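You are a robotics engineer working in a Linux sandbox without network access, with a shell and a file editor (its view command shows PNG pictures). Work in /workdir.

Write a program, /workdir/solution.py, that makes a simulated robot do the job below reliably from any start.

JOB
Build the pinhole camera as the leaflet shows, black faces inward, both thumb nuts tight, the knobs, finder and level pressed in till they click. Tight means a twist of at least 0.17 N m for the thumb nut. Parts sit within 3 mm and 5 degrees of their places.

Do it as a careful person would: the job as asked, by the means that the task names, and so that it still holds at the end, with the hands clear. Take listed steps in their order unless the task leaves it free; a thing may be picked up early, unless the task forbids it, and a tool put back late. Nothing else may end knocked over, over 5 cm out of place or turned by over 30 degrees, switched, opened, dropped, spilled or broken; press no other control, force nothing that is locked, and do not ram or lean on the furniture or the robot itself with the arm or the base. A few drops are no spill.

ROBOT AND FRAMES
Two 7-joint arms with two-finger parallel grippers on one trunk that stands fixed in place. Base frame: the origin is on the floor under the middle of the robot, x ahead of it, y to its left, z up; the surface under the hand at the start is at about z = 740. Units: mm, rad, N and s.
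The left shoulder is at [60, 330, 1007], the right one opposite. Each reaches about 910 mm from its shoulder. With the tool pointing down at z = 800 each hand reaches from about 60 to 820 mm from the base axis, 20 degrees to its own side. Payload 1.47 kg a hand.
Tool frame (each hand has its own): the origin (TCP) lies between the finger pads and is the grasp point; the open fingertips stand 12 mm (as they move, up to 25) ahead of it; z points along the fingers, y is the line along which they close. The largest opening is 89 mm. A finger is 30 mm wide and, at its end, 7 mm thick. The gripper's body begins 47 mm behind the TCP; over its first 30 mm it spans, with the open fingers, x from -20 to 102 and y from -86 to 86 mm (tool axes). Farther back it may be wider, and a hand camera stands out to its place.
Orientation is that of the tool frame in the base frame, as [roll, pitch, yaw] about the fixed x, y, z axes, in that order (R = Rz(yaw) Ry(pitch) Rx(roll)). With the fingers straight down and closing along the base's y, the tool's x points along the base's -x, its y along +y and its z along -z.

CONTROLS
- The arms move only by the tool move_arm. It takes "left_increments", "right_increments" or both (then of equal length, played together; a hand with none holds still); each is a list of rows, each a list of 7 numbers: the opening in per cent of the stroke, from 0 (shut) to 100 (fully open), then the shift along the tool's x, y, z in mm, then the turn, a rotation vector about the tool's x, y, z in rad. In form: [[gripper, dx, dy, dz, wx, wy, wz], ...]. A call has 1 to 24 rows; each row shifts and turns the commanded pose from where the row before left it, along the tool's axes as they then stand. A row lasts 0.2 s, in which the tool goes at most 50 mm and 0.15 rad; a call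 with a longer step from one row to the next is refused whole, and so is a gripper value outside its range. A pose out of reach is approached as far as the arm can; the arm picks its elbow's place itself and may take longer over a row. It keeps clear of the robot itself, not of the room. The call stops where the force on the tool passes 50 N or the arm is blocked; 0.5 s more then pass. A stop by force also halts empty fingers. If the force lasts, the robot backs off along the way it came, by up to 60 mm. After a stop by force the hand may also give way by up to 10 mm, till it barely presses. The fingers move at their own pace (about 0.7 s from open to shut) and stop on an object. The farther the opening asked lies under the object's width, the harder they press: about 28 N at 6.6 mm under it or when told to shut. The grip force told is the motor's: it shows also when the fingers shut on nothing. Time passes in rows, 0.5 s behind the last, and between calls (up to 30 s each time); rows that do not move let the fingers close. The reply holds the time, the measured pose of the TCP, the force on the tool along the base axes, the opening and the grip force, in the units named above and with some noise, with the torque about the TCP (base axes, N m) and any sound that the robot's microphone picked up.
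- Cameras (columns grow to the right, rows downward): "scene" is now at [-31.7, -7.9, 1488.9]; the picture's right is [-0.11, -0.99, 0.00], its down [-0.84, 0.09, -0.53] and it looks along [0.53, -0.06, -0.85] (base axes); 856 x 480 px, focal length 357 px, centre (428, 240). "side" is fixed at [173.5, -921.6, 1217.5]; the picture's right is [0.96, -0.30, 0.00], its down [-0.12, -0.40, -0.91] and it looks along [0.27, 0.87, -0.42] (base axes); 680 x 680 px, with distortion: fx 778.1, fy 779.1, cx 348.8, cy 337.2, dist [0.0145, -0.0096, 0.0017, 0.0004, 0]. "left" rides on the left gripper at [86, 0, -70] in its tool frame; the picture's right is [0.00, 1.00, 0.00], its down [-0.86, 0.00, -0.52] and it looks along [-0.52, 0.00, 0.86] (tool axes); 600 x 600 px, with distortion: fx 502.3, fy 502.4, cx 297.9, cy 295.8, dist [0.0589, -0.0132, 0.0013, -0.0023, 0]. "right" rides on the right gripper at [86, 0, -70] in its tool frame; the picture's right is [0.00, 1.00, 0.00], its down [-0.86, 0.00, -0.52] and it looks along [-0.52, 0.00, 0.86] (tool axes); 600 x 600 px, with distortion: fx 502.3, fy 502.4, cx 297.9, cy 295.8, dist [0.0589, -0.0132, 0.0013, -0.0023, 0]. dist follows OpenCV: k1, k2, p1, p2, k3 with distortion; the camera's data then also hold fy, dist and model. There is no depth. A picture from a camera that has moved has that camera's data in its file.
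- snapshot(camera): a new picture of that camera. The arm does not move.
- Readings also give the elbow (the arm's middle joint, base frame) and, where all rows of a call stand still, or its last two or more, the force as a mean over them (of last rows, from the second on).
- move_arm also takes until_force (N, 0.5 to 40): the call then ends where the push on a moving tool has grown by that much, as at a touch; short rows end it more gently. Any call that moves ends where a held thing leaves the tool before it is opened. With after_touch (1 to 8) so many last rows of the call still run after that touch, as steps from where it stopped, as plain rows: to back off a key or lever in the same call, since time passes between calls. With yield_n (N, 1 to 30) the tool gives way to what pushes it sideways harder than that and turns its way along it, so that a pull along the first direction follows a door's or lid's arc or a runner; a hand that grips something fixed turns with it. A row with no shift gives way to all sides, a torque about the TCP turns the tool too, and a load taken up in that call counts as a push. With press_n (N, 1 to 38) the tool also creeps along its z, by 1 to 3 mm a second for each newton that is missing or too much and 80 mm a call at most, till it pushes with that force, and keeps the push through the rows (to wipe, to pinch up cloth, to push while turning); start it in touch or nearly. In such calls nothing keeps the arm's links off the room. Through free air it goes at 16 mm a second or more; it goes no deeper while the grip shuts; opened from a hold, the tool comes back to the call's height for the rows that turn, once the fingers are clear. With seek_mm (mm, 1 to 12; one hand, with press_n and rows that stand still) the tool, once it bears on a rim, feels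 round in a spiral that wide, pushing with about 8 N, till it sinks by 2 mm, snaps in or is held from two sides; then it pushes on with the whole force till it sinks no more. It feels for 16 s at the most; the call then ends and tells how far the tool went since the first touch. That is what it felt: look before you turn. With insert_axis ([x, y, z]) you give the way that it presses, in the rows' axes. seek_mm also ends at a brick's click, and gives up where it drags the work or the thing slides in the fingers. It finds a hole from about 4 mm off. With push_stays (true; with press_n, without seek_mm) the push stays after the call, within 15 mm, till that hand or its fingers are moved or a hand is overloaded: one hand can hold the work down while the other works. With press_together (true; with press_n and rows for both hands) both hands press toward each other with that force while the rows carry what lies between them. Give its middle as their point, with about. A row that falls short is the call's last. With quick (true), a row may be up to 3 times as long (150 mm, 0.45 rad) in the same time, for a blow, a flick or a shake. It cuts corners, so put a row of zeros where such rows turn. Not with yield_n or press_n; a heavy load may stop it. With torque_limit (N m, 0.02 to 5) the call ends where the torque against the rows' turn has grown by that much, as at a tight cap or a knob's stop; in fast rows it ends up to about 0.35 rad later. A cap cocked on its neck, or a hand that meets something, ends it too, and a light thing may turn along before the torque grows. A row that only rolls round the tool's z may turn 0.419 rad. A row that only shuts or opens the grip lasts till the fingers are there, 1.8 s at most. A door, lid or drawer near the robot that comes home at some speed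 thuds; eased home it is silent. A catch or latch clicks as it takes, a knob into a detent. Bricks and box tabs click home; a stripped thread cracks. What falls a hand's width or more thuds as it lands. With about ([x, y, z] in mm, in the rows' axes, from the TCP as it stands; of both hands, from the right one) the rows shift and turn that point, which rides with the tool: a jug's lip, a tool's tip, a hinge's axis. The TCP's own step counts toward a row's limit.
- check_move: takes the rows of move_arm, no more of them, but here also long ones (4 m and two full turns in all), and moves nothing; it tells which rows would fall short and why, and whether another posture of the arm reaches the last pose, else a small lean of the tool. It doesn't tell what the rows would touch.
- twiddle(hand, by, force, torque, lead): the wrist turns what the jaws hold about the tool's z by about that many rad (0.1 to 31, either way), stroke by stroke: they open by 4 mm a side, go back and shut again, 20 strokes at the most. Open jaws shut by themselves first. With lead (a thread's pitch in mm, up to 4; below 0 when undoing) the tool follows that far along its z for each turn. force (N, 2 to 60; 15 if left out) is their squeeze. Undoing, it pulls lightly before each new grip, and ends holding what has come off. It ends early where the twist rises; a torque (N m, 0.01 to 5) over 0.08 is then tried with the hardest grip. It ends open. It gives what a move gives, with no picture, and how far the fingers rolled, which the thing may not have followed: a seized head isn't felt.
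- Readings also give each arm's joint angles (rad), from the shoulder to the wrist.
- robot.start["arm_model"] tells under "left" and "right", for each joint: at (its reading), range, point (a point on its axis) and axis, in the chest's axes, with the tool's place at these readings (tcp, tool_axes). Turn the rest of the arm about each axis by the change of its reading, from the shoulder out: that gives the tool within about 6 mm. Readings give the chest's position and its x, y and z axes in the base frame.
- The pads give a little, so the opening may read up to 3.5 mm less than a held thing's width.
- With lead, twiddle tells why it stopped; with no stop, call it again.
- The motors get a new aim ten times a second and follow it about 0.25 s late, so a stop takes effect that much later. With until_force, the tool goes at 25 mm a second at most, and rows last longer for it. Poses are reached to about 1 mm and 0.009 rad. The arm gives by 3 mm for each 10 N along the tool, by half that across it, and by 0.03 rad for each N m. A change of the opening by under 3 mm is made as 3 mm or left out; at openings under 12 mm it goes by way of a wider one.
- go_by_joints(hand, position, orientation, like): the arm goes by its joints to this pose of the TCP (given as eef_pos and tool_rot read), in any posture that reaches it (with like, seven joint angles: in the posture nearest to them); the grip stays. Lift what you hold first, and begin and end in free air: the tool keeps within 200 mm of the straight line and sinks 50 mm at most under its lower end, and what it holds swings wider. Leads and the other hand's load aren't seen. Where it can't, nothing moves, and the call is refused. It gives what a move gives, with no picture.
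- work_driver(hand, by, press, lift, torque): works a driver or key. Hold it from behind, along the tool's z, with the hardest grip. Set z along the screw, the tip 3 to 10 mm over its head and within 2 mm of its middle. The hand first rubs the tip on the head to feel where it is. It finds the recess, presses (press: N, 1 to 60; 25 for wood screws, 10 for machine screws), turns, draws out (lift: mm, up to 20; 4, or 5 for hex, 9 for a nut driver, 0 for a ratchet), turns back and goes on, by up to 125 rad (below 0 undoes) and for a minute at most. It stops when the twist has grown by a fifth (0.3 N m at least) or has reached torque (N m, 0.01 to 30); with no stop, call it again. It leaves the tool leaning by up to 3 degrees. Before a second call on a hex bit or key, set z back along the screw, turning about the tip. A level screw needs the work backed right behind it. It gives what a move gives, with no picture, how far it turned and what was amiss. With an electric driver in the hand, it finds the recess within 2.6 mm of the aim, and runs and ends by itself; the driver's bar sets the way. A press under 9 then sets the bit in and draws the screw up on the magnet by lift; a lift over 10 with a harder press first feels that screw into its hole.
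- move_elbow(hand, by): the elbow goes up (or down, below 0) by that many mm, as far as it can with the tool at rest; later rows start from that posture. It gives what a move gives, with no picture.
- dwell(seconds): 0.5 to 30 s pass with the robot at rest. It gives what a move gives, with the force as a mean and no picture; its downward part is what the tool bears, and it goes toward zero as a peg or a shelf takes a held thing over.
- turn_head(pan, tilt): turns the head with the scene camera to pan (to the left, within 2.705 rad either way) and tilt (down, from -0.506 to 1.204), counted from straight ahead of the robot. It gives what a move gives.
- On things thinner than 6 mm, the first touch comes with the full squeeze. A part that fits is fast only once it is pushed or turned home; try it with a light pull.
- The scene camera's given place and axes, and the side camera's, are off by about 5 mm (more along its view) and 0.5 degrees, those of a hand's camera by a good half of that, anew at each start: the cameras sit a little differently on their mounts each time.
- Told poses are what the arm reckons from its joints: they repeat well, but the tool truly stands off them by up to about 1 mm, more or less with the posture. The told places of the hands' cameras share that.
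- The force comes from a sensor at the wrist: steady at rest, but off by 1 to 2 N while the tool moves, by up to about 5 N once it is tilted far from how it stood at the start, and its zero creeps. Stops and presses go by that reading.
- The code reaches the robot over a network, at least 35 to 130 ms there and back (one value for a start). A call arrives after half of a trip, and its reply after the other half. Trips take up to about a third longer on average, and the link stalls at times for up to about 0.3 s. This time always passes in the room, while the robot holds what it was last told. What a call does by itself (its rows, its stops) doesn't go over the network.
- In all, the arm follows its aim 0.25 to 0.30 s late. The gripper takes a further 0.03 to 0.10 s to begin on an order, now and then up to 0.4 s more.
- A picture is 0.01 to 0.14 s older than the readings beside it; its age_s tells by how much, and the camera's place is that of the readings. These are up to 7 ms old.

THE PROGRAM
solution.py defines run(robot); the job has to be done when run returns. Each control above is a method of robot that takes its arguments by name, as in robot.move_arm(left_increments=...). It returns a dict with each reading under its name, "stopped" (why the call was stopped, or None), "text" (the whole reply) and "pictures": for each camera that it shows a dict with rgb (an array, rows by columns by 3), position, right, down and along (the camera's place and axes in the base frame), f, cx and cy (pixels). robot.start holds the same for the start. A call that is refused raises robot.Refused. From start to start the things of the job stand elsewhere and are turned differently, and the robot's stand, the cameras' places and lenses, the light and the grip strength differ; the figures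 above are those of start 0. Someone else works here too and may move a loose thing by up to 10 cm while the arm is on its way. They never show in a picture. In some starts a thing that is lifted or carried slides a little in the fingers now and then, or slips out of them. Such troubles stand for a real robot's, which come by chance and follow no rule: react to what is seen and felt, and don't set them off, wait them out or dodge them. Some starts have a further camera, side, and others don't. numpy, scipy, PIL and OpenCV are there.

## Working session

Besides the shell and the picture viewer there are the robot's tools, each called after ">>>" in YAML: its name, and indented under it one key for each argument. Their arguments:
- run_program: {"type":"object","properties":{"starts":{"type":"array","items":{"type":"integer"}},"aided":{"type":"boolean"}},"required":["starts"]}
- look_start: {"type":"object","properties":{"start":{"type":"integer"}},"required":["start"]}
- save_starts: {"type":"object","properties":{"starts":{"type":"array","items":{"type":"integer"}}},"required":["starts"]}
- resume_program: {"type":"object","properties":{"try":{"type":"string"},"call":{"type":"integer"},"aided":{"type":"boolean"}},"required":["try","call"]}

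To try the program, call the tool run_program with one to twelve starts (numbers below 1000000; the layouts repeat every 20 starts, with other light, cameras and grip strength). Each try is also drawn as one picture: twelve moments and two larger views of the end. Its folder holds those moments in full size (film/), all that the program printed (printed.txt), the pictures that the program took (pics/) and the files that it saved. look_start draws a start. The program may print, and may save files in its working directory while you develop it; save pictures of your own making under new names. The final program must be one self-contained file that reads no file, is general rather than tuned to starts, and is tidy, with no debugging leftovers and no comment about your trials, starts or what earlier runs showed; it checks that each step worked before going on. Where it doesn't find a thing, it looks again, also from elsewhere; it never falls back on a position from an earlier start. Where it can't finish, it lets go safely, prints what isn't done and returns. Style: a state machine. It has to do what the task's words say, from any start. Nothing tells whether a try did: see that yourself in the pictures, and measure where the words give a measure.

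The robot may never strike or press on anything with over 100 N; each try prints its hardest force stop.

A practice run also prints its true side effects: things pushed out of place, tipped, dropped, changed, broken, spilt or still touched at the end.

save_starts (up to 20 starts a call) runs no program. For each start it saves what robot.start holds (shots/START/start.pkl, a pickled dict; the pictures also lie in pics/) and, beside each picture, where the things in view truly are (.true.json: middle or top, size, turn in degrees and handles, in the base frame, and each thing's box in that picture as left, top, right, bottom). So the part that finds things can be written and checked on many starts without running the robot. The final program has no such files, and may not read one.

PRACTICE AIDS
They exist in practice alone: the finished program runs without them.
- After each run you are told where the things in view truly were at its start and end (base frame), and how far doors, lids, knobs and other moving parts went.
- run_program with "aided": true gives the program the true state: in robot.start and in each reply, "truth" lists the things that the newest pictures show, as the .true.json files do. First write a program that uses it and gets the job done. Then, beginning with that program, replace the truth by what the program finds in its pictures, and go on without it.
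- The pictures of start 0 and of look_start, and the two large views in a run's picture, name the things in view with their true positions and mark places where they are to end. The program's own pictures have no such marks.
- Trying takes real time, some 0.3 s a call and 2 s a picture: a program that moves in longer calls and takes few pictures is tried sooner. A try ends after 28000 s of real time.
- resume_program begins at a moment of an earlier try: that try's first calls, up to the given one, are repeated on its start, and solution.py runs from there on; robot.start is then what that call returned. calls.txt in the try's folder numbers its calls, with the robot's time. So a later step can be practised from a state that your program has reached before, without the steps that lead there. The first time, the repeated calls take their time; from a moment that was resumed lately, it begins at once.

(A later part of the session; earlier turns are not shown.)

```bash
cd /workdir/dev; cat p11_job.py
```

```text
# ---------------------------------------------------------------- the job as a state machine

CLICKS = ("knob", "level", "finder")
EASY, TRIES, PATIENCE = 6.5, 12, 9
NUT_TWIST, NUT_LEAD, NUT_START = 0.24, 0.8, 6.8


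def next_aim(tried):
    """The likeliest offset of a hole that was missed at the offsets tried (tool's x, y)."""
    cells = np.array(grid(np.arange(-4, 4.1, 0.25), np.arange(-3, 3.1, 0.25)))
    belief = (1 + ((cells / (1.0, 0.6)) ** 2).sum(1)) ** -2
    for miss in tried:
        belief *= 1 - 0.92 * np.exp(-(((cells - miss) / 0.6) ** 2).sum(1) ** 2)
    near = np.linalg.norm(cells[:, None] - cells, axis=2) < 0.55
    return cells[(near @ belief).argmax()]


class Job(Cell):
    """Each state is a method that does its work and returns the next state.

    step is the leaflet's step at hand, thing the part for it and plan the way to take it. target
    is where the part is to go: its seat (in the base's frame), or the table when staging.
    fast tells that the part was heard or felt to go home, and slack lists the steps whose nuts
    are run down but not tight yet.
    """

    def __init__(self, robot):
        super().__init__(robot)
        self.overview, self.head = [], None
        self.step = self.thing = self.plan = self.seat = self.target = self.last_seen = self.idle = None
        self.staging = self.fast = False
        self.tried, self.slack, self.shunned = [], [], set()
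        self.troubles = self.stagings = self.restarts = self.presses = 0

    @property
    def arm(self):
        return self.plan.arm

    @property
    def kind(self):
        return KINDS[STEPS[self.step][0]]

    def run(self, state):
        while state:
            note("==", state.__name__)  #D
            try:
                state = state()
            except (Trouble, self.robot.Refused) as trouble:
                print(f"{state.__name__}: {trouble}")
                note("TROUBLE", state.__name__, trouble)  #D
                self.troubles += 1
                state = self.recover if self.troubles < PATIENCE + 4 else None

    # Finding out how things stand

    def survey(self):
        """Pictures of the whole table, and a first look for the base."""
        order = sorted(self.arms, key=lambda arm: -arm.side * arm.T[1, 3])
        self.overview, self.bench = [], Bench()
        for arm in order:
            self.park(arm)
            self.overview.append((arm, arm.look()))
        for arm in order:
            middle = (490 + 60 * (-1) ** self.troubles * min(self.troubles, 1), arm.side * 120, TABLE)
            if self.travel(arm, arm.viewpoint(middle, 540 - 25 * self.troubles, -arm.side * 0.2)):
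                self.overview.append((arm, arm.look()))
            self.park(arm)
        self.head = self.head_view()
        self.bench.survey([view for _, view in self.overview], self.head, ("tray", "rack", "base"))
        if self.bench.missing("base"):
            raise Trouble("the base isn't found")
        return self.set_up

    def set_up(self):
        """Calibrates both hands on the base and reads the table with them."""
        for arm in self.arms:
            self.calibrate(arm)
        for arm, view in self.overview:
            view.T = view.tool @ arm.mount
        self.bench.things = [self.bench.base]
        for names in (("tray", "rack") + LARGE, SMALL):
            self.bench.survey([view for _, view in self.overview], self.head, names)
            self.look_for(names)
        self.surveyed = True
        return self.choose

    def choose(self):
        """Takes up the leaflet's next step, with the nearest part for it."""
        todo = [step for step in range(len(STEPS)) if step not in self.bench.built]
        if self.slack and STEPS[todo[0]][0] != "thumb nut":
            if self.step < todo[0]: self.step = todo[0]; checkpoint(self); self.step -= 1  #D
            return self.tighten
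        if not todo:
            return self.finish
        if todo[0] != self.step:
            self.step, self.shunned, self.last_seen, self.tried = todo[0], set(), None, []
            self.troubles = self.stagings = self.restarts = 0
            checkpoint(self)  #D
        seat = (self.bench.base.T @ STEPS[self.step][1])[:3, 3]
        things = self.bench.named(self.kind.name)
        if not things or self.last_seen is not None:
            return self.search
        self.thing = min(things, key=lambda thing: norm(thing.middle - seat))
        return self.make_plan if self.thing.slotted and self.kind.spin != 1 and not self.troubles else self.inspect

    def search(self):
        """Looks for a part whose place isn't known, first where it was last seen."""
        first, self.last_seen = self.last_seen, None
        self.look_for([self.kind.name], first, 0 if first is not None else self.troubles + 1)
        if not self.bench.named(self.kind.name):
            raise Trouble(f"no {self.kind.name} is found")
        return self.choose

    def inspect(self):
        """A close look at the part; after a mishap also at its holder or at the things around it."""
        thing = self.thing
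        if thing.slotted and self.troubles:
            self.locate_holder(thing)
        if self.examine(thing):
            for other in self.bench.neighbours(thing) if self.troubles and not thing.slotted else ():
                if not self.examine(other):
                    self.bench.things.remove(other)
            return self.make_plan
        if self.troubles or not thing.slotted:
            self.bench.forget(thing)
            self.last_seen = thing.middle
        raise Trouble(f"the {thing.kind.name} isn't where it was seen")

    # Taking a part

    def make_plan(self):
        """Chooses hand and grasp: straight to the seat, or else by way of the table."""
        kind, bench = self.kind, self.bench
        solids, seat = bench.solids(self.thing), bench.base.T @ STEPS[self.step][1]
        picks = Sites(alike(kind, self.thing.T), solids)
        seats = Sites([seat @ likeness for likeness in kind.likenesses()], solids, kind.fall,
                      steepest=0.04 if kind.name == "thumb nut" else STEEPEST)
        costs = {arm: 0.4 * arm.parked for arm in self.arms}
        plan = direct = self.first_possible(plans(kind, picks, seats, costs))
        if self.stagings < 5 and (direct is None or direct.cost > EASY):
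            limit = direct.cost - 2.5 if direct else np.inf
            stands = leading_on(kind, stages(kind, kind.stands, bench, solids), [seats], costs, limit)
            plan = self.first_possible(plans(kind, picks, stands, costs)) or direct
            for rest in rests_from(kind, self.thing.T)[::-1]:
                if plan is None:
                    stops = leading_on(kind, stages(kind, [rest], bench, solids), [seats, stands], costs)
                    plan = self.first_possible(plans(kind, picks, stops, costs))
            plan = plan or self.first_possible(handovers(kind, picks, seats, costs))
            if plan is None and not self.stagings:
                stops = stages(kind, rests_from(kind, self.thing.T), bench, solids)
                plan = self.first_possible(plans(kind, picks, stops, costs))
        if FORCE(self): plan = self.first_possible(handovers(kind, picks, seats, costs)) or plan  #D
        if plan is None:
            if not self.shunned and not self.thing.slotted and self.troubles < PATIENCE:
                return self.shove
            self.shunned = set()
            raise Trouble(f"no way to take the {kind.name}")
        self.adopt(plan, plan is not direct)
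        note("plan", kind.name, "STAGE" * self.staging, plan.arm.hand, plan.cost, "tip", apply(plan.grasp.G, (0, 0, tip_at(plan.grasp.width))), "tilts", tilts(plan.pick.tool) * 57.3, tilts(plan.place.tool) * 57.3, "gap", plan.pick.gap, "early", plan.place.early)  #D
        return self.approach

    def shove(self):
        """Pushes a part that can't be taken where it lies into the open, with the fingertips."""
        thing = self.thing
        self.troubles += 1
        arms = sorted(self.arms, key=lambda arm: -arm.side * thing.middle[1])
        for arm, tool, stroke in itertools.islice(shoves(thing, self.bench, arms), 6 * thing.sure):
            arm.grip = 0.0
            if self.travel(arm, raised(tool, 25)) and arm.reaches([tool, pose(stroke) @ tool]):
                arm.follow([raised(tool, lift) for lift in (19, 14, 9, 5, 3, 1, -1, -3)], until_force=3)
                start = raised(arm.aim, 1)
                if start[2, 3] - tool[2, 3] < 4:
                    arm.follow([start, pose(stroke) @ start], stride=6, until_force=9)
                moved = (arm.T - start)[:3, 3] * (1, 1, 0)
                note("shoved", arm.hand, start[2, 3] - tool[2, 3], tilts(tool) * 57.3, stroke, moved)  #D
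                back = pose(-5 * unit(stroke)) @ arm.aim
                arm.follow([back, raised(back, 40)], stride=10)
                thing.T = pose(0.92 * moved) @ thing.T
                return self.inspect
        if not thing.sure:
            self.bench.forget(thing)
        raise Trouble(f"no way to take the {self.kind.name}")

    def adopt(self, plan, staging):
        self.plan, self.staging, self.target = plan, staging, plan.place.part
        self.seat = inv(self.bench.base.T) @ plan.place.part

    def first_possible(self, candidates):
        """The first of some plans that the arm can go through, by the robot's own word."""
        refused = set()
        for plan in candidates:
            if plan.sort not in self.shunned | refused:
                if self.within_reach(plan):
                    return plan
                refused.add(plan.sort)
                if len(refused) == 10:
                    break
        return None

    def approach(self):
        """Goes to the part with the fingers just wide enough, and looks at it once more."""
        arm, pick, thing = self.arm, self.plan.pick, self.thing
        arm.grip = 100 * pick.gap / STROKE
        if not self.travel(arm, pick.tool @ shift(z=-BACK_OFF)) or not arm.reaches([pick.tool]):
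            self.shunned.add(self.plan.sort)
            return self.make_plan
        view = arm.look()
        find = self.bench.refind(thing, [view], False)
        show("approach", view, find, thing)  #D
        if not find:
            raise Trouble(f"the {self.kind.name} isn't seen before the fingers")
        found = spun_like(self.kind, find.T, thing.T)
        change, thing.T = found @ inv(thing.T), found
        far, angle = apart(change @ pick.part, pick.part)
        if far > 7 or angle > 0.15:
            raise Trouble(f"the {self.kind.name} doesn't lie as it did")
        pick.part, pick.tool = change @ pick.part, change @ pick.tool
        return self.grip

    def shut(self, arm, plan):
        """Shuts the fingers, which must stop at the width of the part."""
        width = plan.grasp.width
        arm.set_gap(0)
        note("gap", arm.gap, width, arm.force)  #D
        if not -min(3.0, 0.6 * width) < arm.gap - width < 1.5:
            arm.set_gap(plan.pick.gap)
            self.shunned.add(plan.sort)
            raise Trouble("the grip missed")
        arm.load_width = min(arm.gap, width)

    def grip(self):
        arm, pick, grasp = self.arm, self.plan.pick, self.plan.grasp
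        arm.follow(backed(pick.tool, BACK_OFF - 5))
        if not arm.follow([pick.tool], until_force=8) and apart(arm.T, pick.tool)[0] > 2:
            self.shunned.add(self.plan.sort)
            raise Trouble("the fingers met something")
        arm.settle(pick.tool, (0, 0, 15))
        self.shut(arm, self.plan)
        miss = inv(arm.T) @ pick.tool
        arm.load = self.kind.shape, pose(miss[:3, 3] * (1, 0, 1), rot(rotvec(miss) * (0, 1, 0))) @ inv(grasp.G)
        self.bench.things = [thing for thing in self.bench.things if thing is not self.thing]
        if not arm.follow([cleared(arm.aim, arm.balls(), self.obstacles())], stride=16) and arm.stopped:
            raise Trouble(f"the {self.kind.name} can't be lifted")
        return self.hand_over if self.plan.then else self.carry

    def hand_over(self):
        """Gives the part to the other hand, which takes it in the way that the seat needs."""
        giver, plan = self.arm, self.plan.then
        taker, shape = plan.arm, self.kind.shape
        self.shunned.add(self.plan.sort)
        if not self.travel(giver, self.plan.place.tool):
            raise Trouble(f"no way to carry the {self.kind.name}")
        self.measure_load(giver, giver.look())
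        part, taker.grip = giver.T @ giver.load[1], 100 * plan.pick.gap / STROKE
        tool, hand = part @ plan.grasp.G, (hand_shape(round(giver.gap)), giver.T)
        if not (self.move(taker, tool @ shift(z=-70), [hand, (shape, part)]) and taker.reaches([tool])
                and taker.follow(backed(tool, 25, 0), stride=15, until_force=5)):
            raise Trouble("the hands don't get together")
        taker.settle(tool, PINCH)
        show("handover", taker.look(), [(shape, part)])  #D
        self.shut(taker, plan)
        taker.load, giver.load = (shape, inv(plan.grasp.G)), None
        giver.set_gap(self.plan.place.gap)
        giver.follow(backed(giver.aim, 70), stride=15)
        self.adopt(plan, False)
        self.park(giver, [(hand_shape(round(taker.gap)), taker.T), (shape, part)])
        return self.carry

    # Setting it in place

    def over_target(self, height):
        """The tool's pose that holds the part so high over where it is to go."""
        return raised(self.target @ inv(self.arm.load[1]), height)

    def foot(self):
        """The middle of the held part's lower end in the tool frame."""
        shape = self.kind.shape
        return apply(inv(self.over_target(0)), self.target[:3, 3] - shape.lowest(self.target[:3, :3]) * UP)

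    def height(self):
        return self.arm.T[2, 3] - self.over_target(0)[2, 3]

    def offset(self):
        """How far the part's foot is from over its place, across and along the jaws."""
        return self.sideways() @ (apply(self.arm.T, self.foot()) - apply(self.over_target(0), self.foot()))

    def sideways(self):
        across = unit(self.arm.T[:3, 1] * (1, 1, 0))
        return np.array([cross(across, UP), across])

    def sight(self, doubt=False):
        """Measures the part in the fingers and the camera under it in one picture."""
        arm = self.arm
        view = arm.look()
        if doubt:
            self.measure_load(arm, view)
        else:
            arm.load = arm.load[0], self.fit_load(arm, view, arm.load[1])[0]
        held = [(arm.load[0], view.tool @ arm.load[1])]
        if not self.staging:
            if not self.locate_base(view, held) and doubt:
                self.find_base(arm)
            self.target = self.locate_host(view, self.kind.hosts, held) @ self.seat
        show("sight", view, held + [self.bench.base.solid])  #D

    def carry(self):
        """Brings the part over its place, which may have moved meanwhile."""
        arm = self.arm
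        for _ in range(4):
            if not self.travel(arm, cleared(self.over_target(0), arm.balls(), self.obstacles())):
                self.shunned.add(self.plan.sort)
                raise Trouble(f"no way to carry the {self.kind.name}")
            self.sight(True)
            if norm(self.offset()) < 20:
                return self.set_down if self.staging else self.align
        raise Trouble("the camera isn't made out")

    def set_down(self):
        """Stands the part on the table, to be taken again in another way."""
        arm = self.arm
        arm.follow([self.over_target(self.height()), self.over_target(14)], stride=20)
        arm.settle(self.over_target(14), within=3)
        self.lower(-5, 3)
        self.thing, self.stagings = Thing(self.kind, self.target), self.stagings + 1
        self.shunned = set()
        self.let_go()
        self.bench.things.append(self.thing)
        return self.inspect

    def align(self):
        arm, hover = self.arm, self.kind.entry[0] + 4
        if self.kind.name == "thumb nut":
            self.spin(-2.4)
        arm.follow([self.over_target(self.height()), self.over_target(min(self.height(), hover + 10))], stride=20)
        arm.follow([self.over_target(hover)], rest=1, until_force=5)
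        for _ in range(3):
            self.sight()
            goal = self.over_target(hover)
            far = apart(goal, arm.T)[0]
            if far > 15:
                return self.carry
            arm.settle(goal, self.foot())
            if far < 2.5:
                break
        self.tried, self.idle, self.fast, self.rig.clicked = [], arm.force, False, False
        note("aligned", self.offset(), rotvec(inv(self.target) @ arm.T @ arm.load[1]) * 57.3)  #D
        return self.insert

    def lower(self, end, force=6):
        """Lowers the part to a height over its place, slowly where it meets something."""
        arm, path = self.arm, []
        start = height = self.height()
        while height > end:
            slow = any(-2 < height - mark < 5 for mark in (*self.kind.entry, 0))
            height = max(height - (1.4 if slow else 4), end)
            path.append(raised(arm.aim, height - start))
        if path:
            arm.follow(path, until_force=force)
        note("lowered", self.height(), self.offset(), arm.force)  #D
        return self.height()

    def insert(self):
        early = self.plan.place.early
        height = self.lower(early or -2)
        if self.kind.name == "thumb nut":
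            return self.unjam if height > NUT_START else self.start_thread
        if self.kind.name in CLICKS:
            return self.unjam if height > self.kind.entry[0] - 2.4 else self.release
        return self.unjam if height > max(early + 1.2, 4) else self.release

    def unjam(self):
        """Lifts a part that has met a rim and tries again, with a new look or a little aside."""
        arm, height = self.arm, self.height()
        if len(self.tried) == TRIES:
            raise Trouble(f"the {self.kind.name} sticks {height:.1f} mm over its seat")
        mark = min(self.kind.entry, key=lambda mark: abs(mark - height))
        if abs(mark - height) > 5 and (self.tried or self.kind.name == "top plate"):
            return self.draw_out
        if 1.5 < abs(mark - height) < 5:
            arm.load, height = (arm.load[0], inv(arm.T) @ raised(arm.T @ arm.load[1], mark - height)), mark
        touched = arm.T
        arm.follow([raised(arm.aim, 3)], rest=1)
        if len(self.tried) % 4 == 0:
            self.sight(height > self.kind.entry[0] - 3)
        self.tried.append(self.offset() + self.sideways() @ (apply(touched, self.foot()) - apply(arm.T, self.foot())))
        aside = next_aim(self.tried)
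        arm.settle(pose(aside @ self.sideways()) @ self.over_target(height + 3), self.foot())
        note("retry", len(self.tried), "missed", self.tried[-1], "aim", aside)  #D
        return self.insert

    def draw_out(self):
        """Draws out a part that sticks half way, and may have tilted in the fingers, for a new start."""
        arm = self.arm
        self.restarts += 1
        if self.restarts % 4 == 0:
            raise Trouble(f"the {self.kind.name} sticks half way")
        arm.follow([raised(arm.aim, self.kind.entry[0] + 12 - self.height())], stride=6)
        return self.carry

    def let_go(self):
        arm = self.arm
        arm.load = None
        arm.set_gap(self.plan.place.gap)
        arm.follow(backed(arm.aim, 30), stride=10)
        arm.grip = max(arm.grip, 60)
        arm.follow([raised(arm.aim, 25)], rest=1)

    def release(self):
        arm = self.arm
        self.plan.place.tool = arm.T
        self.let_go()
        self.presses = 0
        return self.press if self.kind.name in CLICKS else self.verify

    # Fastening and checking it

    def spin(self, wrist, **options):
        """Turns the part in the fingers about its own axis till the wrist stands at an angle."""
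        arm, start = self.arm, self.arm.aim
        axis = pose(apply(start, self.foot()))
        angles = np.linspace(0, arm.chain.sense * arm.q[6] - wrist, 19)
        done = arm.follow([axis @ turn(z=angle) @ inv(axis) @ start for angle in angles], **options)
        self.target = spun_like(self.kind, self.target, arm.T @ arm.load[1])
        self.seat = inv(self.bench.base.T) @ self.target
        return done

    def start_thread(self):
        """Turns the nut on as far as the wrist goes; a light pull then tells whether it has caught."""
        arm = self.arm
        arm.follow([raised(arm.aim, -1)])
        self.spin(2.6, torque_limit=0.1)
        note("on", self.height(), arm.force, arm.q[6])  #D
        for _ in range(5):
            arm.follow([raised(arm.aim, 1)], rest=2)
            note("pull", self.height(), arm.force - self.idle)  #D
            if arm.force[2] < self.idle[2] - 1.5:
                arm.follow([raised(arm.aim, -1)])
                return self.run_down
        return self.draw_out

    def run_down(self):
        """Takes the nut by its very middle and spins it down its post till it meets the top plate."""
        arm = self.arm
        middle = apply(arm.T, self.foot())
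        arm.load = None
        arm.set_gap(33)
        arm.settle(pose(middle + (3 + tip_at(25)) * UP, rot((yaw_of(arm.T) + math.pi) * UP) @ DOWN))
        for _ in range(4):
            reply = arm.call("twiddle", hand=arm.hand, by=20.0, force=15, torque=0.06, lead=NUT_LEAD)
            if reply["stopped"]:
                break
        self.plan.place.gap, self.fast = arm.gap, "torque" in (reply["stopped"] or "")
        return self.release

    def tighten(self):
        """One hand holds the camera down by one nut while the other turns the other nut tight."""
        bench, step = self.bench, self.slack[0]
        seat = STEPS[step][1]
        near, far = (apply(bench.base.T, seat[:3, 3] * (k, 1, 1)) for k in (1, -1))
        arms = sorted(self.arms, key=lambda arm: arm.side * (far - near)[1])
        for arm, helper, needed in ((*arms, True), (*arms[::-1], True), (*arms, False), (*arms[::-1], False)):
            over = self.plumb(arm, near + (4 + tip_at(25)) * UP, 40)
            arm.grip = 100 * 40 / STROKE
            if self.travel(arm, raised(over, 35)) and (self.hold_down(helper, far + 14 * UP, over) or not needed):
                break
        else:
            raise Trouble("no way to the thumb nut")
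        if not self.locate_base(arm.look()):
            raise Trouble("the camera isn't made out")
        over = pose(apply(bench.base.T, seat[:3, 3]) - near) @ over
        if not arm.follow([raised(over, 30), over], until_force=8):
            raise Trouble("the fingers met something")
        arm.settle(over)
        reply = arm.call("twiddle", hand=arm.hand, by=8.0, force=30, torque=NUT_TWIST, lead=NUT_LEAD / 8)
        for each in (arm, helper):
            each.follow([raised(each.aim, 40 * (not each.parked))], stride=15)
        if "torque" not in (reply["stopped"] or ""):
            raise Trouble("the thumb nut isn't tight yet")
        self.slack.remove(step)
        return self.choose

    def press(self):
        """Presses the part home with the shut fingertips."""
        arm, shape = self.arm, self.kind.shape
        tool, arm.grip = self.plumb(arm, self.target[:3, 3] + (shape.hi[2] + tip_at(0)) * UP, 0), 0.0
        self.bench.things.append(Thing(self.kind, raised(self.target, min(self.kind.entry[0], 15))))
        moved = self.travel(arm, raised(tool, 24))
        self.bench.things.pop()
        if not moved:
            raise Trouble(f"no way to press the {self.kind.name}")
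        self.presses += 1
        arm.follow([raised(tool, lift) for lift in (19, 15, 12, 9, 6, 4, 2, 0, -2, -4)], until_force=4)
        note("touch", arm.T[2, 3] - tool[2, 3])  #D
        if arm.stopped and arm.T[2, 3] - tool[2, 3] < 8:
            arm.play([[0.0] * 7] * 8, press_n=23 + 5 * self.presses if self.kind.name in CLICKS else 8)
        note("pressed", arm.T[2, 3] - tool[2, 3], arm.force)  #D
        self.fast = self.rig.clicked
        arm.follow([raised(tool, 25)], stride=10)
        arm.grip = 60
        arm.follow([raised(tool, 55)], rest=1)
        return self.verify

    def verify(self):
        """Looks whether the part sits on its seat, if need be from a second side."""
        bench, shape, view = self.bench, self.kind.shape, self.arm.look()
        pressed = self.kind.name not in CLICKS or self.presses > 1
        for second in (False, True):
            if second:
                top = self.target[:3, 3] + shape.hi[2] * UP
                view = self.view_of(self.arm, top, 190, (0.6, 0.4), None, (bench.base,), [view]) or view
            self.locate_base(view, [(shape, self.target)])
            seat = bench.base.T @ self.seat
            T, share, count = fit(shape, seat, [view], (0.5, 0.5, 2, 0.005, 0.005, 0.01), about=seat[:3, 3],
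                                  others=[bench.base.solid], reaches=COARSE[1:])
            note("verify", (inv(seat) @ T)[:3, 3], rotvec(inv(seat) @ T) * 57.3, share, count)  #D
            show("verify", view, [(shape, T), bench.base.solid])  #D
            if self.fast or pressed and share > 0.42 and apart(seat, T)[0] < 2.7:
                bench.build(self.step)
                self.slack += [self.step] * (self.kind.name == "thumb nut")
                return self.choose
        if self.presses < 1 + (self.kind.name in CLICKS) and self.kind.name != "thumb nut":
            return self.press
        if self.kind.name != "thumb nut" and self.restarts < 3:
            return self.retake
        self.last_seen = seat[:3, 3]
        raise Trouble(f"the {self.kind.name} isn't seen on its seat")

    def retake(self):
        """Takes a part that hasn't gone home up again, just where it was let go."""
        arm, plan = self.arm, self.plan
        self.restarts += 1
        plan.pick = Site(plan.place.tool @ inv(plan.grasp.G), plan.place.tool, plan.place.gap, 0.0)
        arm.grip = 100 * plan.pick.gap / STROKE
        if not self.travel(arm, plan.pick.tool @ shift(z=-BACK_OFF)):
            raise Trouble(f"no way back to the {self.kind.name}")
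        return self.grip

    # When something has gone wrong, and at the end

    def recover(self):
        """Frees the hands and takes the step up anew, or gives up."""
        if self.plan and self.bench.missing(self.kind.name) > 0 and self.last_seen is None:
            self.last_seen = self.arm.T[:3, 3]
        for arm in self.arms:
            if arm.load:
                self.put_down(arm)
            elif not arm.parked:
                self.withdraw(arm)
        if self.troubles >= PATIENCE:
            return self.finish
        return self.choose if self.surveyed else self.survey

    def put_down(self, arm):
        """Sets the part in the fingers on a free spot of the table, or else where it was taken.
        A baffle's ends look alike: one that hasn't gone on its pins is taken to be upside down."""
        kind, plan = self.kind, self.plan
        arm.follow([cleared(arm.aim, arm.balls(), self.obstacles())], stride=10)
        stops = stages(kind, rests_from(kind, plan.pick.part), self.bench, self.bench.solids())
        with contextlib.suppress(Trouble):
            for plan.place in filter(None, (stops.best(arm, plan.grasp)[1], plan.pick)):
                self.target = plan.place.part
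                if self.travel(arm, self.over_target(25)):
                    break
        self.last_seen = arm.T[:3, 3]
        if arm.load and self.lower(-5, 3) < 5 and norm(self.offset()) < 10:
            upended = kind.name == "baffle" and len(self.tried) == TRIES
            self.bench.things.append(Thing(kind, kind.upended(self.target) if upended else self.target))
            self.last_seen, self.tried = None, []
        self.let_go()

    def finish(self):
        """Takes both hands clear and says what is left to do."""
        left = [name for step, (name, _) in enumerate(STEPS) if step not in self.bench.built]
        left += ["tightening a thumb nut"] * len(self.slack)
        print("Not done: " + ", ".join(left) if left else "The camera is built.")
        self.troubles = 2 * PATIENCE
        for arm in self.arms:
            self.park(arm)


def run(robot):
    job = Job(robot)
    job.run(job.survey)
```

```bash
cd /workdir/dev; cat p10_cell.py
```

```text
# ---------------------------------------------------------------- moving and looking

PINCH = np.array([0.0, 0.0, 16.0])


@functools.lru_cache(maxsize=None)
def blanket(height):
    """A layer over the whole table that stands for things whose places aren't known."""
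    return Shape([box(1000, 1600, (0, height), "print")], step=500), shift(500, 0, TABLE)


def slide_cost(shape, A, B, pinch):
    """The evidence that it takes to believe in a slide from pose A to B. A turn about the pinch
    or a slide downward is likelier than any other."""
    x, y, z = apply(B @ inv(A), pinch) - pinch
    return 0.25 * gone(shape, A, B) + 0.7 * math.hypot(x, y, max(z, 0))


class Cell:
    """The robot at its bench."""

    def __init__(self, robot):
        self.robot, self.rig, self.bench = robot, Rig(robot), Bench()
        self.arms, self.surveyed = self.rig.arms, False

    def obstacles(self, height=75, more=()):
        return Obstacles([*self.bench.solids(), *more, blanket(height if self.surveyed else 105)])

    def make_room(self, arm):
        for other in self.arms:
            if other is not arm and not other.parked:
                self.park(other)

    def move(self, arm, goal, more=()):
        """Moves an arm to goal, over what is in the way and any more solids; tells whether it got there."""
        for _ in range(2):
            paths = itertools.islice(routes(arm, goal, self.obstacles(more=more)), 0, 9, 2)
            path = next((path for path in paths if len(path) < 24 and arm.reaches(path)), None)
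            if path is None:
                break
            if arm.follow(path, rest=1):
                arm.way_back = path[-2::-1]
                return True
            note("SHORT", arm.hand, apart(arm.T, goal), arm.stopped, arm.q)  #D
            if arm.stopped and "force" in arm.stopped:
                raise Trouble(f"the {arm.hand} arm has met something")
        note("no route", arm.hand, goal[:3, 3])  #D
        return False

    def travel(self, arm, goal):
        self.make_room(arm)
        return self.move(arm, goal)

    def park(self, arm, more=()):
        """Takes an arm up and aside, if need be back the way it came, to see its half of the table."""
        goals = [arm.viewpoint((480, arm.side * 390, TABLE), 540, heading) for heading in (0, 0.8, -0.8)]
        while not any(self.move(arm, goal, more) for goal in goals) and arm.way_back:
            path, arm.way_back = arm.way_back, []
            arm.follow(path)
        arm.parked = True

    def withdraw(self, arm):
        """Draws an empty hand back along its fingers and up."""
        back = arm.aim @ shift(z=-20)
        arm.follow([back, cleared(back, arm.balls(), self.obstacles())], stride=15)

    def within_reach(self, plan):
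        """Asks the robot whether the arm can go through a plan."""
        arm, path = plan.arm, []
        here, q = arm.aim, arm.q
        for site in (plan.pick, plan.place):
            above = raised(site.tool, 90)
            leg, q = swing(arm.chain, here, q, above)
            path, here = path + leg[2:-1:2] + [above, site.tool, above], above
        self.make_room(arm)
        return len(path) < 24 and arm.reaches(path[:-1])

    def plumb(self, arm, place, gap):
        """A handy pose of the tool at a place, with the fingers straight down."""
        tools = [pose(place, self.bench.base.T[:3, :3] @ rot(k * math.pi / 4 * UP) @ DOWN) for k in range(8)]
        Q, costs = arm.chain.solve(tools, arm.q)
        obstacles = Obstacles(self.bench.solids())
        costs += 0.3 * np.abs(Q[:, 6] - arm.q[6]) - [room_for([tool], gap, obstacles, 3.0) for tool in tools]
        return tools[costs.argmin()]

    def head_view(self):
        return View(self.robot.snapshot(camera="scene")["pictures"]["scene"])

    def view_of(self, arm, target, far, leans=(0.3, 0.54, 0.1), heading=None, without=(), unlike=()):
        """A picture of a point from a pose that the arm gets to easily, or None. The line of sight
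        may be hidden by the things without, and is to differ from those of the views unlike."""
        outward = math.atan2(target[1] - arm.side * 330, target[0] - 60)
        choices = grid((far, far + 60, far + 140), np.arange(-5, 7) * math.pi / 6, leans)
        tools = np.array([arm.viewpoint(target, *choice) for choice in choices])
        Q, costs = arm.chain.solve(tools, arm.q)
        for k, (distance, bearing, lean) in enumerate(choices):
            costs[k] += (distance - far) / 30 + 0.4 * leans.index(lean) + (
                0.3 * abs(Q[k, 6] - arm.q[6]) if heading is None else 2 * abs(wrap(bearing - outward - heading)))
            costs[k] += sum(8 * max(0.0, 0.9 - angle_between((tools[k] @ arm.mount)[:3, 3] - target, view.eye - target))
                            for view in unlike)
        obstacles, balls, tries = self.obstacles(40), arm.balls(), 0
        for k in np.argsort(costs)[:np.isfinite(costs).sum()]:
            eye = (tools[k] @ arm.mount)[:3, 3]
            hidden = any(shape.cast(apply(inv(T), eye), (target - eye)[None] @ T[:3, :3], 4.0)[0][0] < 0.9
                         for shape, T in self.bench.solids(*without))
            if not hidden and is_free([tools[k]], balls, obstacles):
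                if self.travel(arm, tools[k]):
                    return arm.look()
                tries += 1
                if tries == 4:
                    break
        return None

    def handiest_view(self, target, *wishes):
        """As view_of, by the arm that is nearer or at work already, else by the other."""
        arms = sorted(self.arms, key=lambda arm: 150 * arm.parked - arm.side * target[1])
        return next(filter(None, (self.view_of(arm, target, *wishes) for arm in arms)), None)

    def examine(self, thing):
        """Looks closely how a thing lies, from more sides while in doubt; tells whether it was found."""
        views, find = [], None
        for count, leans in enumerate(((0.4, 0.6, 0.15), (0.6, 0.8, 0.3), (0.8, 0.6), (0.8, 0.6))):
            view = self.handiest_view(thing.middle, 190 + thing.kind.shape.radius, leans, None, (thing,), views)
            if view:
                views.append(view)
                find = self.bench.refind(thing, views, True)
                show("inspect", views[-1], find, thing)  #D
            thing.sure = find is not None and find.merit > 1.4 and find.support > 0.68
            if (thing.sure or count) and (find is None or find.clear):
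                break
        if find:
            thing.T = find.T
        return find is not None

    def look_for(self, names, first=None, attempt=0):
        """Looks over the table, patch by patch, as long as things of the kinds named are missing.
        A doubtful find counts only when no patch has shown a better one. Each attempt has other views."""
        places, views, fallen = grid((380, 620), (0, 320, -320)), [], self.surveyed
        heading, leans = ((0, (0.1, 0.3)), (1.6, (0.45, 0.2)), (-1.6, (0.45, 0.2)))[attempt % 3]
        if attempt % 2:
            places = grid((300, 520), (160, -160, 450, -450)) + grid((760,), (300, -300))
        if first is not None:
            places = [first[:2]] + sorted(places, key=lambda place: norm(place - first[:2]))
        for x, y in places:
            if all(self.bench.missing(name) <= 0 for name in names):
                return
            view = self.handiest_view(np.array([x, y, TABLE]), 360, leans, heading, self.bench.things)
            if view:
                if view.sees(self.bench.base.middle[None])[0]:
                    self.locate_base(view)
                views.append(view)
                readings = [self.bench.read(view)]
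                for name in names:
                    self.bench.seek(name, readings, CLEAR, fallen)
                show("search", view, [t.solid for t in self.bench.named(*names)] + [self.bench.base.solid])  #D
        readings = [self.bench.read(view) for view in views]
        for name in names:
            self.bench.seek(name, readings, FOUND, fallen)

    def calibrate(self, arm):
        """Measures how an arm's camera sits, from views of the base, and finds the base exactly."""
        base = self.bench.base
        target = base.T[:3, 3] + 35 * UP
        views = [self.view_of(arm, target, far, (lean,), heading, (base,)) for heading, lean, far in
                 ((0, 0.1, 260), (1.9, 0.54, 240), (0, 0.7, 240), (-1.9, 0.54, 240))]
        views = [view for view in views if view]
        readings, results = [Reading(view) for view in views], []
        for T in (base.T, base.T @ turn(z=math.pi)) if len(views) > 1 else ():
            for _ in range(2):
                for view in views:
                    view.T = view.tool @ arm.mount
                offsets = [-nudge(base.kind.shape, level(T), reading) for reading in readings]
                mount, T, share = calibrate(base.kind.shape, level(T), views, arm.mount, offsets)
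            results.append((share, mount, T))
        share, mount, T = max(results, key=lambda result: result[0], default=(0, None, None))
        note("calibrate", arm.hand, len(views), [r[0] for r in results])  #D
        if share < 0.62:
            raise Trouble("the base can't be made out")
        arm.mount, base.T = mount, level(T)

    def locate_base(self, view, others=()):
        """Fits the camera, as far as it is built, to a view; tells whether it was seen."""
        base = self.bench.base
        shape, others = base.kind.shape, list(others) + self.bench.solids(base)

        def fitted(T, loose):
            freedom = (loose, loose, 0.6, 0.0002, 0.0002, 0.01 * loose)
            return fit(shape, level(T), [view], freedom, others=near_to(others, shape, T), reaches=COARSE[1:])

        T, share, evidence = fitted(base.T, 1.2)
        note("base", (T - base.T)[:3, 3], wrap(yaw_of(T) - yaw_of(base.T)) * 57.3, share, evidence)  #D
        if share < 0.55:
            starts = [snap(shape, base.T @ turn(z=yaw), view, 12, others) for yaw in (0, -0.05, 0.05)]
            if evidence < 35:
                reading = Reading(view, self.bench.table, others)
                places = seeds(base.kind, [reading], 3, self.bench.floor) + [base.middle]
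                finds = self.bench.finds(base.kind, [reading], places, 3, (base,))
                starts += [nearer_way(find.T, base.T) for find in finds[:2]]
            moved = max((fitted(start, 4.0) for start in starts), key=lambda result: result[2])
            note("base moved?", (moved[0] - base.T)[:3, 3], moved[1:])  #D
            if moved[2] > max(1.25 * evidence + 8, 30):
                T, share, evidence = moved
        if evidence > (18 if share > 0.42 else 30):
            base.T = level(T)
        return evidence > 18

    def locate_holder(self, thing):
        """Finds anew the holder that a part stands in; the parts in it go with it."""
        bench = self.bench
        holder = bench.holder_of(thing)
        group = [holder] + [other for other in bench.things if other.slotted and bench.holder_of(other) is holder]
        view = self.handiest_view(holder.middle, 420, (0.1, 0.3), 0, bench.things)
        for find in bench.finds(holder.kind, [bench.read(view, *group)], [holder.middle], 3, group) if view else ():
            change = level(nearer_way(find.T, holder.T)) @ inv(holder.T)
            note("holder", holder.kind.name, apply(change, holder.middle) - holder.middle, yaw_of(change) * 57.3, find.merit)  #D
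            for each in group:
                each.T = change @ each.T

    def find_base(self, arm):
        """Looks for the base past the part in the fingers: crosswise, from either side, from higher up."""
        for lift, side, spin in ((50, 0, QUARTER), (0, 0, 0), (0, 1, 0), (90, 0, 0), (180, 1, 0)):
            view = self.look_aside(arm, side, lift, spin)
            if self.locate_base(view, [(arm.load[0], view.tool @ arm.load[1])]):
                show("aside", view, [self.bench.base.solid])  #D
                return view
        raise Trouble("the camera isn't made out")

    def locate_host(self, view, names, others):
        """The base's frame as the built parts named have it, which may sit a little off."""
        bench = self.bench
        if not names:
            return bench.base.T
        host = assembled(tuple(step for step in bench.built if STEPS[step][0] in names), False)
        rest = assembled(tuple(step for step in bench.built if STEPS[step][0] not in names))
        T, share, _ = fit(host, bench.base.T, [view], (0.4, 0.4, 0.6, 0.0002, 0.0002, 0.004), bench.base.T[:3, :3],
                          others=[(rest, bench.base.T), *others])
        note("host", (inv(bench.base.T) @ T)[:3, 3], wrap(yaw_of(T) - yaw_of(bench.base.T)) * 57.3, share)  #D
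        return level(T)

    def fit_load(self, arm, view, H, loose=False):
        """Fits the pose H of the part in the fingers to a view; returns the pose and its evidence.
        A part can roll only in a shallow grip, and a slight rise is the view's error of depth."""
        shape, axes, about = arm.load[0], view.tool[:3, :3], apply(view.tool, PINCH)
        start, others = view.tool @ H, [self.bench.base.solid]
        trials = [(start, (0.6, 0.25, 0.1, 0.003, 0.003, 0.002))]
        if loose:
            _, y, z = apply(H, shape.points).T
            pinched = z[(np.abs(y) > arm.load_width / 2 - 1) & (z < tip_at(arm.gap))]
            shallow = len(pinched) == 0 or np.ptp(pinched) < 14
            roll = 0.01 if shallow else 0.002
            swings = [(0, pitch) for pitch in (0, -0.035, 0.035, -0.08, 0.08, -0.2, 0.2)]
            swings += [(k * angle, 0) for k, angle in grid(BOTH, (0.035, 0.08)[:1 + (shape.radius > 25)]) if shallow]
            swung = [twist(np.array([0, 0, 0, *swing, 0]), axes, about) @ start for swing in swings]
            trials = [(T, (0.6, 0.3, 0.6, roll, 0.03, 0.002)) for T in swung]
            for T in swung[:1] + swung[3:7]:
                trials.append((snap(shape, T, view, 12, others, axes.T[::2]), (2, 0.3, 2, roll, 0.05, 0.002)))
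        results = [fit(shape, T, [view], freedom, axes, about, others, COARSE[1:] if loose else FINE)
                   for T, freedom in trials]
        T, share, evidence = max(results, key=lambda result: result[2] - slide_cost(shape, start, result[0], about))
        rise, points = (apply(T @ inv(start), about) - about)[2], apply(T, shape.points)
        if loose and 0 < rise < 3.5:
            sight = points[points[:, 2] < points[:, 2].min() + 3].mean(0) - view.eye
            T = pose(sight * rise / max(-sight[2], 60)) @ T
        D = inv(view.tool) @ T @ inv(H)  #D
        note("loose" if loose else "load", apply(D, PINCH) - PINCH, rotvec(D)[:2] * 57.3, share, evidence)  #D
        return inv(view.tool) @ T, evidence

    def has_slid(self, arm, view, held, slid):
        """Whether a view speaks clearly for the second of two fits of the part in the fingers."""
        shape, poses = arm.load[0], view.tool @ np.array([held[0], slid[0]])
        gains, areas = self.bench.read(view).score(shape, poses)
        lead = slid[1] - held[1] + 15 * (gains[1] - gains[0]) / (areas.max() + 200)
        doubt = (0.5 + 0.05 * abs(held[1])) * (1 if gone(shape, *poses) > 2 else 4)
        note("lead", lead, "needs", doubt + slide_cost(shape, *poses, apply(view.tool, PINCH)))  #D
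        return lead > doubt + slide_cost(shape, *poses, apply(view.tool, PINCH))

    def look_aside(self, arm, side=0, lift=0, spin=0.0):
        """A picture from a little before or behind the camera, or with the hand spun; it then comes back."""
        here, obstacles = arm.aim, Obstacles(self.bench.solids())
        up = cleared(raised(here, lift), arm.balls(), self.obstacles())
        asides = sorted((pose(60 * k * self.bench.base.T[:3, 1]) @ up for k in BOTH),
                        key=lambda T: T[:3, 3] @ -(here @ arm.mount)[:3, 2], reverse=bool(side))
        if spin:
            asides = [pose(up[:3, 3], rot(k * spin * UP) @ up[:3, :3]) for k in BOTH]
        aside = next((T for T in asides if is_free(between(up, T, 6), arm.balls(), obstacles, 10.0)
                      and arm.reaches([up, T])), raised(up, 30))
        arm.follow([up, aside], stride=20, rest=1)
        view = arm.look()
        arm.follow([up, here], stride=20, rest=1)
        return view

    def measure_load(self, arm, view):
        """Looks whether the part has slid in the fingers, and makes sure of a long slide."""
        shape, H = arm.load
        held, slid = (self.fit_load(arm, view, H, loose) for loose in (False, True))
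        moved = self.has_slid(arm, view, held, slid)
        if moved and gone(shape, held[0], slid[0]) > 2:
            show("slid", view, [(shape, view.tool @ slid[0]), (shape, view.tool @ held[0])])  #D
            view = self.look_aside(arm)
            held, slid = (self.fit_load(arm, view, T) for T, _ in (held, slid))
            moved = self.has_slid(arm, view, held, slid)
            show("slid2", view, [(shape, view.tool @ slid[0]), (shape, view.tool @ held[0])])  #D
            note("SLID" * int(moved))  #D
        arm.load = shape, (slid if moved else held)[0]

    def hold_down(self, arm, point, worker):
        """Sets the shut fingertips on a point and bears down, leaning away from the other hand,
        which is to spin about its z at the pose worker. Tells whether there was a way."""
        tips, radii = hand_balls(0)
        away = math.atan2(*(point - worker[:3, 3])[1::-1])
        tools = []
        for lean, bearing, spin in grid((0.3, 0.45, 0.6), (0, -0.6, 0.6), np.arange(4) * QUARTER):
            T = turn(z=away + bearing) @ turn(y=lean) @ turn(z=spin) @ pose(rotation=DOWN)
            points = apply(T, tips[radii == 0])
            tools.append(pose(point - points[points[:, 2] < points[:, 2].min() + 0.5].mean(0)) @ T)
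        sweep = Shape([cyl(216, (-160, -45), "print"), cyl(130, (-400, 25), "print")], step=200)
        Q, costs = arm.chain.solve(tools, arm.q)
        obstacles = Obstacles(self.bench.solids())
        for k, tool in enumerate(tools):
            room = Obstacles([(sweep, worker)]).room(apply(tool, tips), radii, 60.0)
            free = room > 20 and room_for([raised(tool, 4)], 0, obstacles) > 2
            costs[k] += tilts(tool) + 0.1 * abs(Q[k, 6] - arm.q[6]) - room / 20 if free else np.inf
        arm.grip = 0.0
        for k in np.argsort(costs)[:min(np.isfinite(costs).sum(), 8)]:
            if self.move(arm, raised(tools[k], 22)) and arm.reaches([raised(tools[k], -4)]):
                arm.follow([raised(tools[k], lift) for lift in (16, 11, 7, 4, 2, 0, -2, -4)], until_force=4)
                arm.play([[0.0] * 7] * 5, press_n=10, push_stays=True)
                note("held down", arm.hand, tilts(tools[k]) * 57.3, (arm.T - tools[k])[:3, 3], arm.force)  #D
                return True
        return False
```

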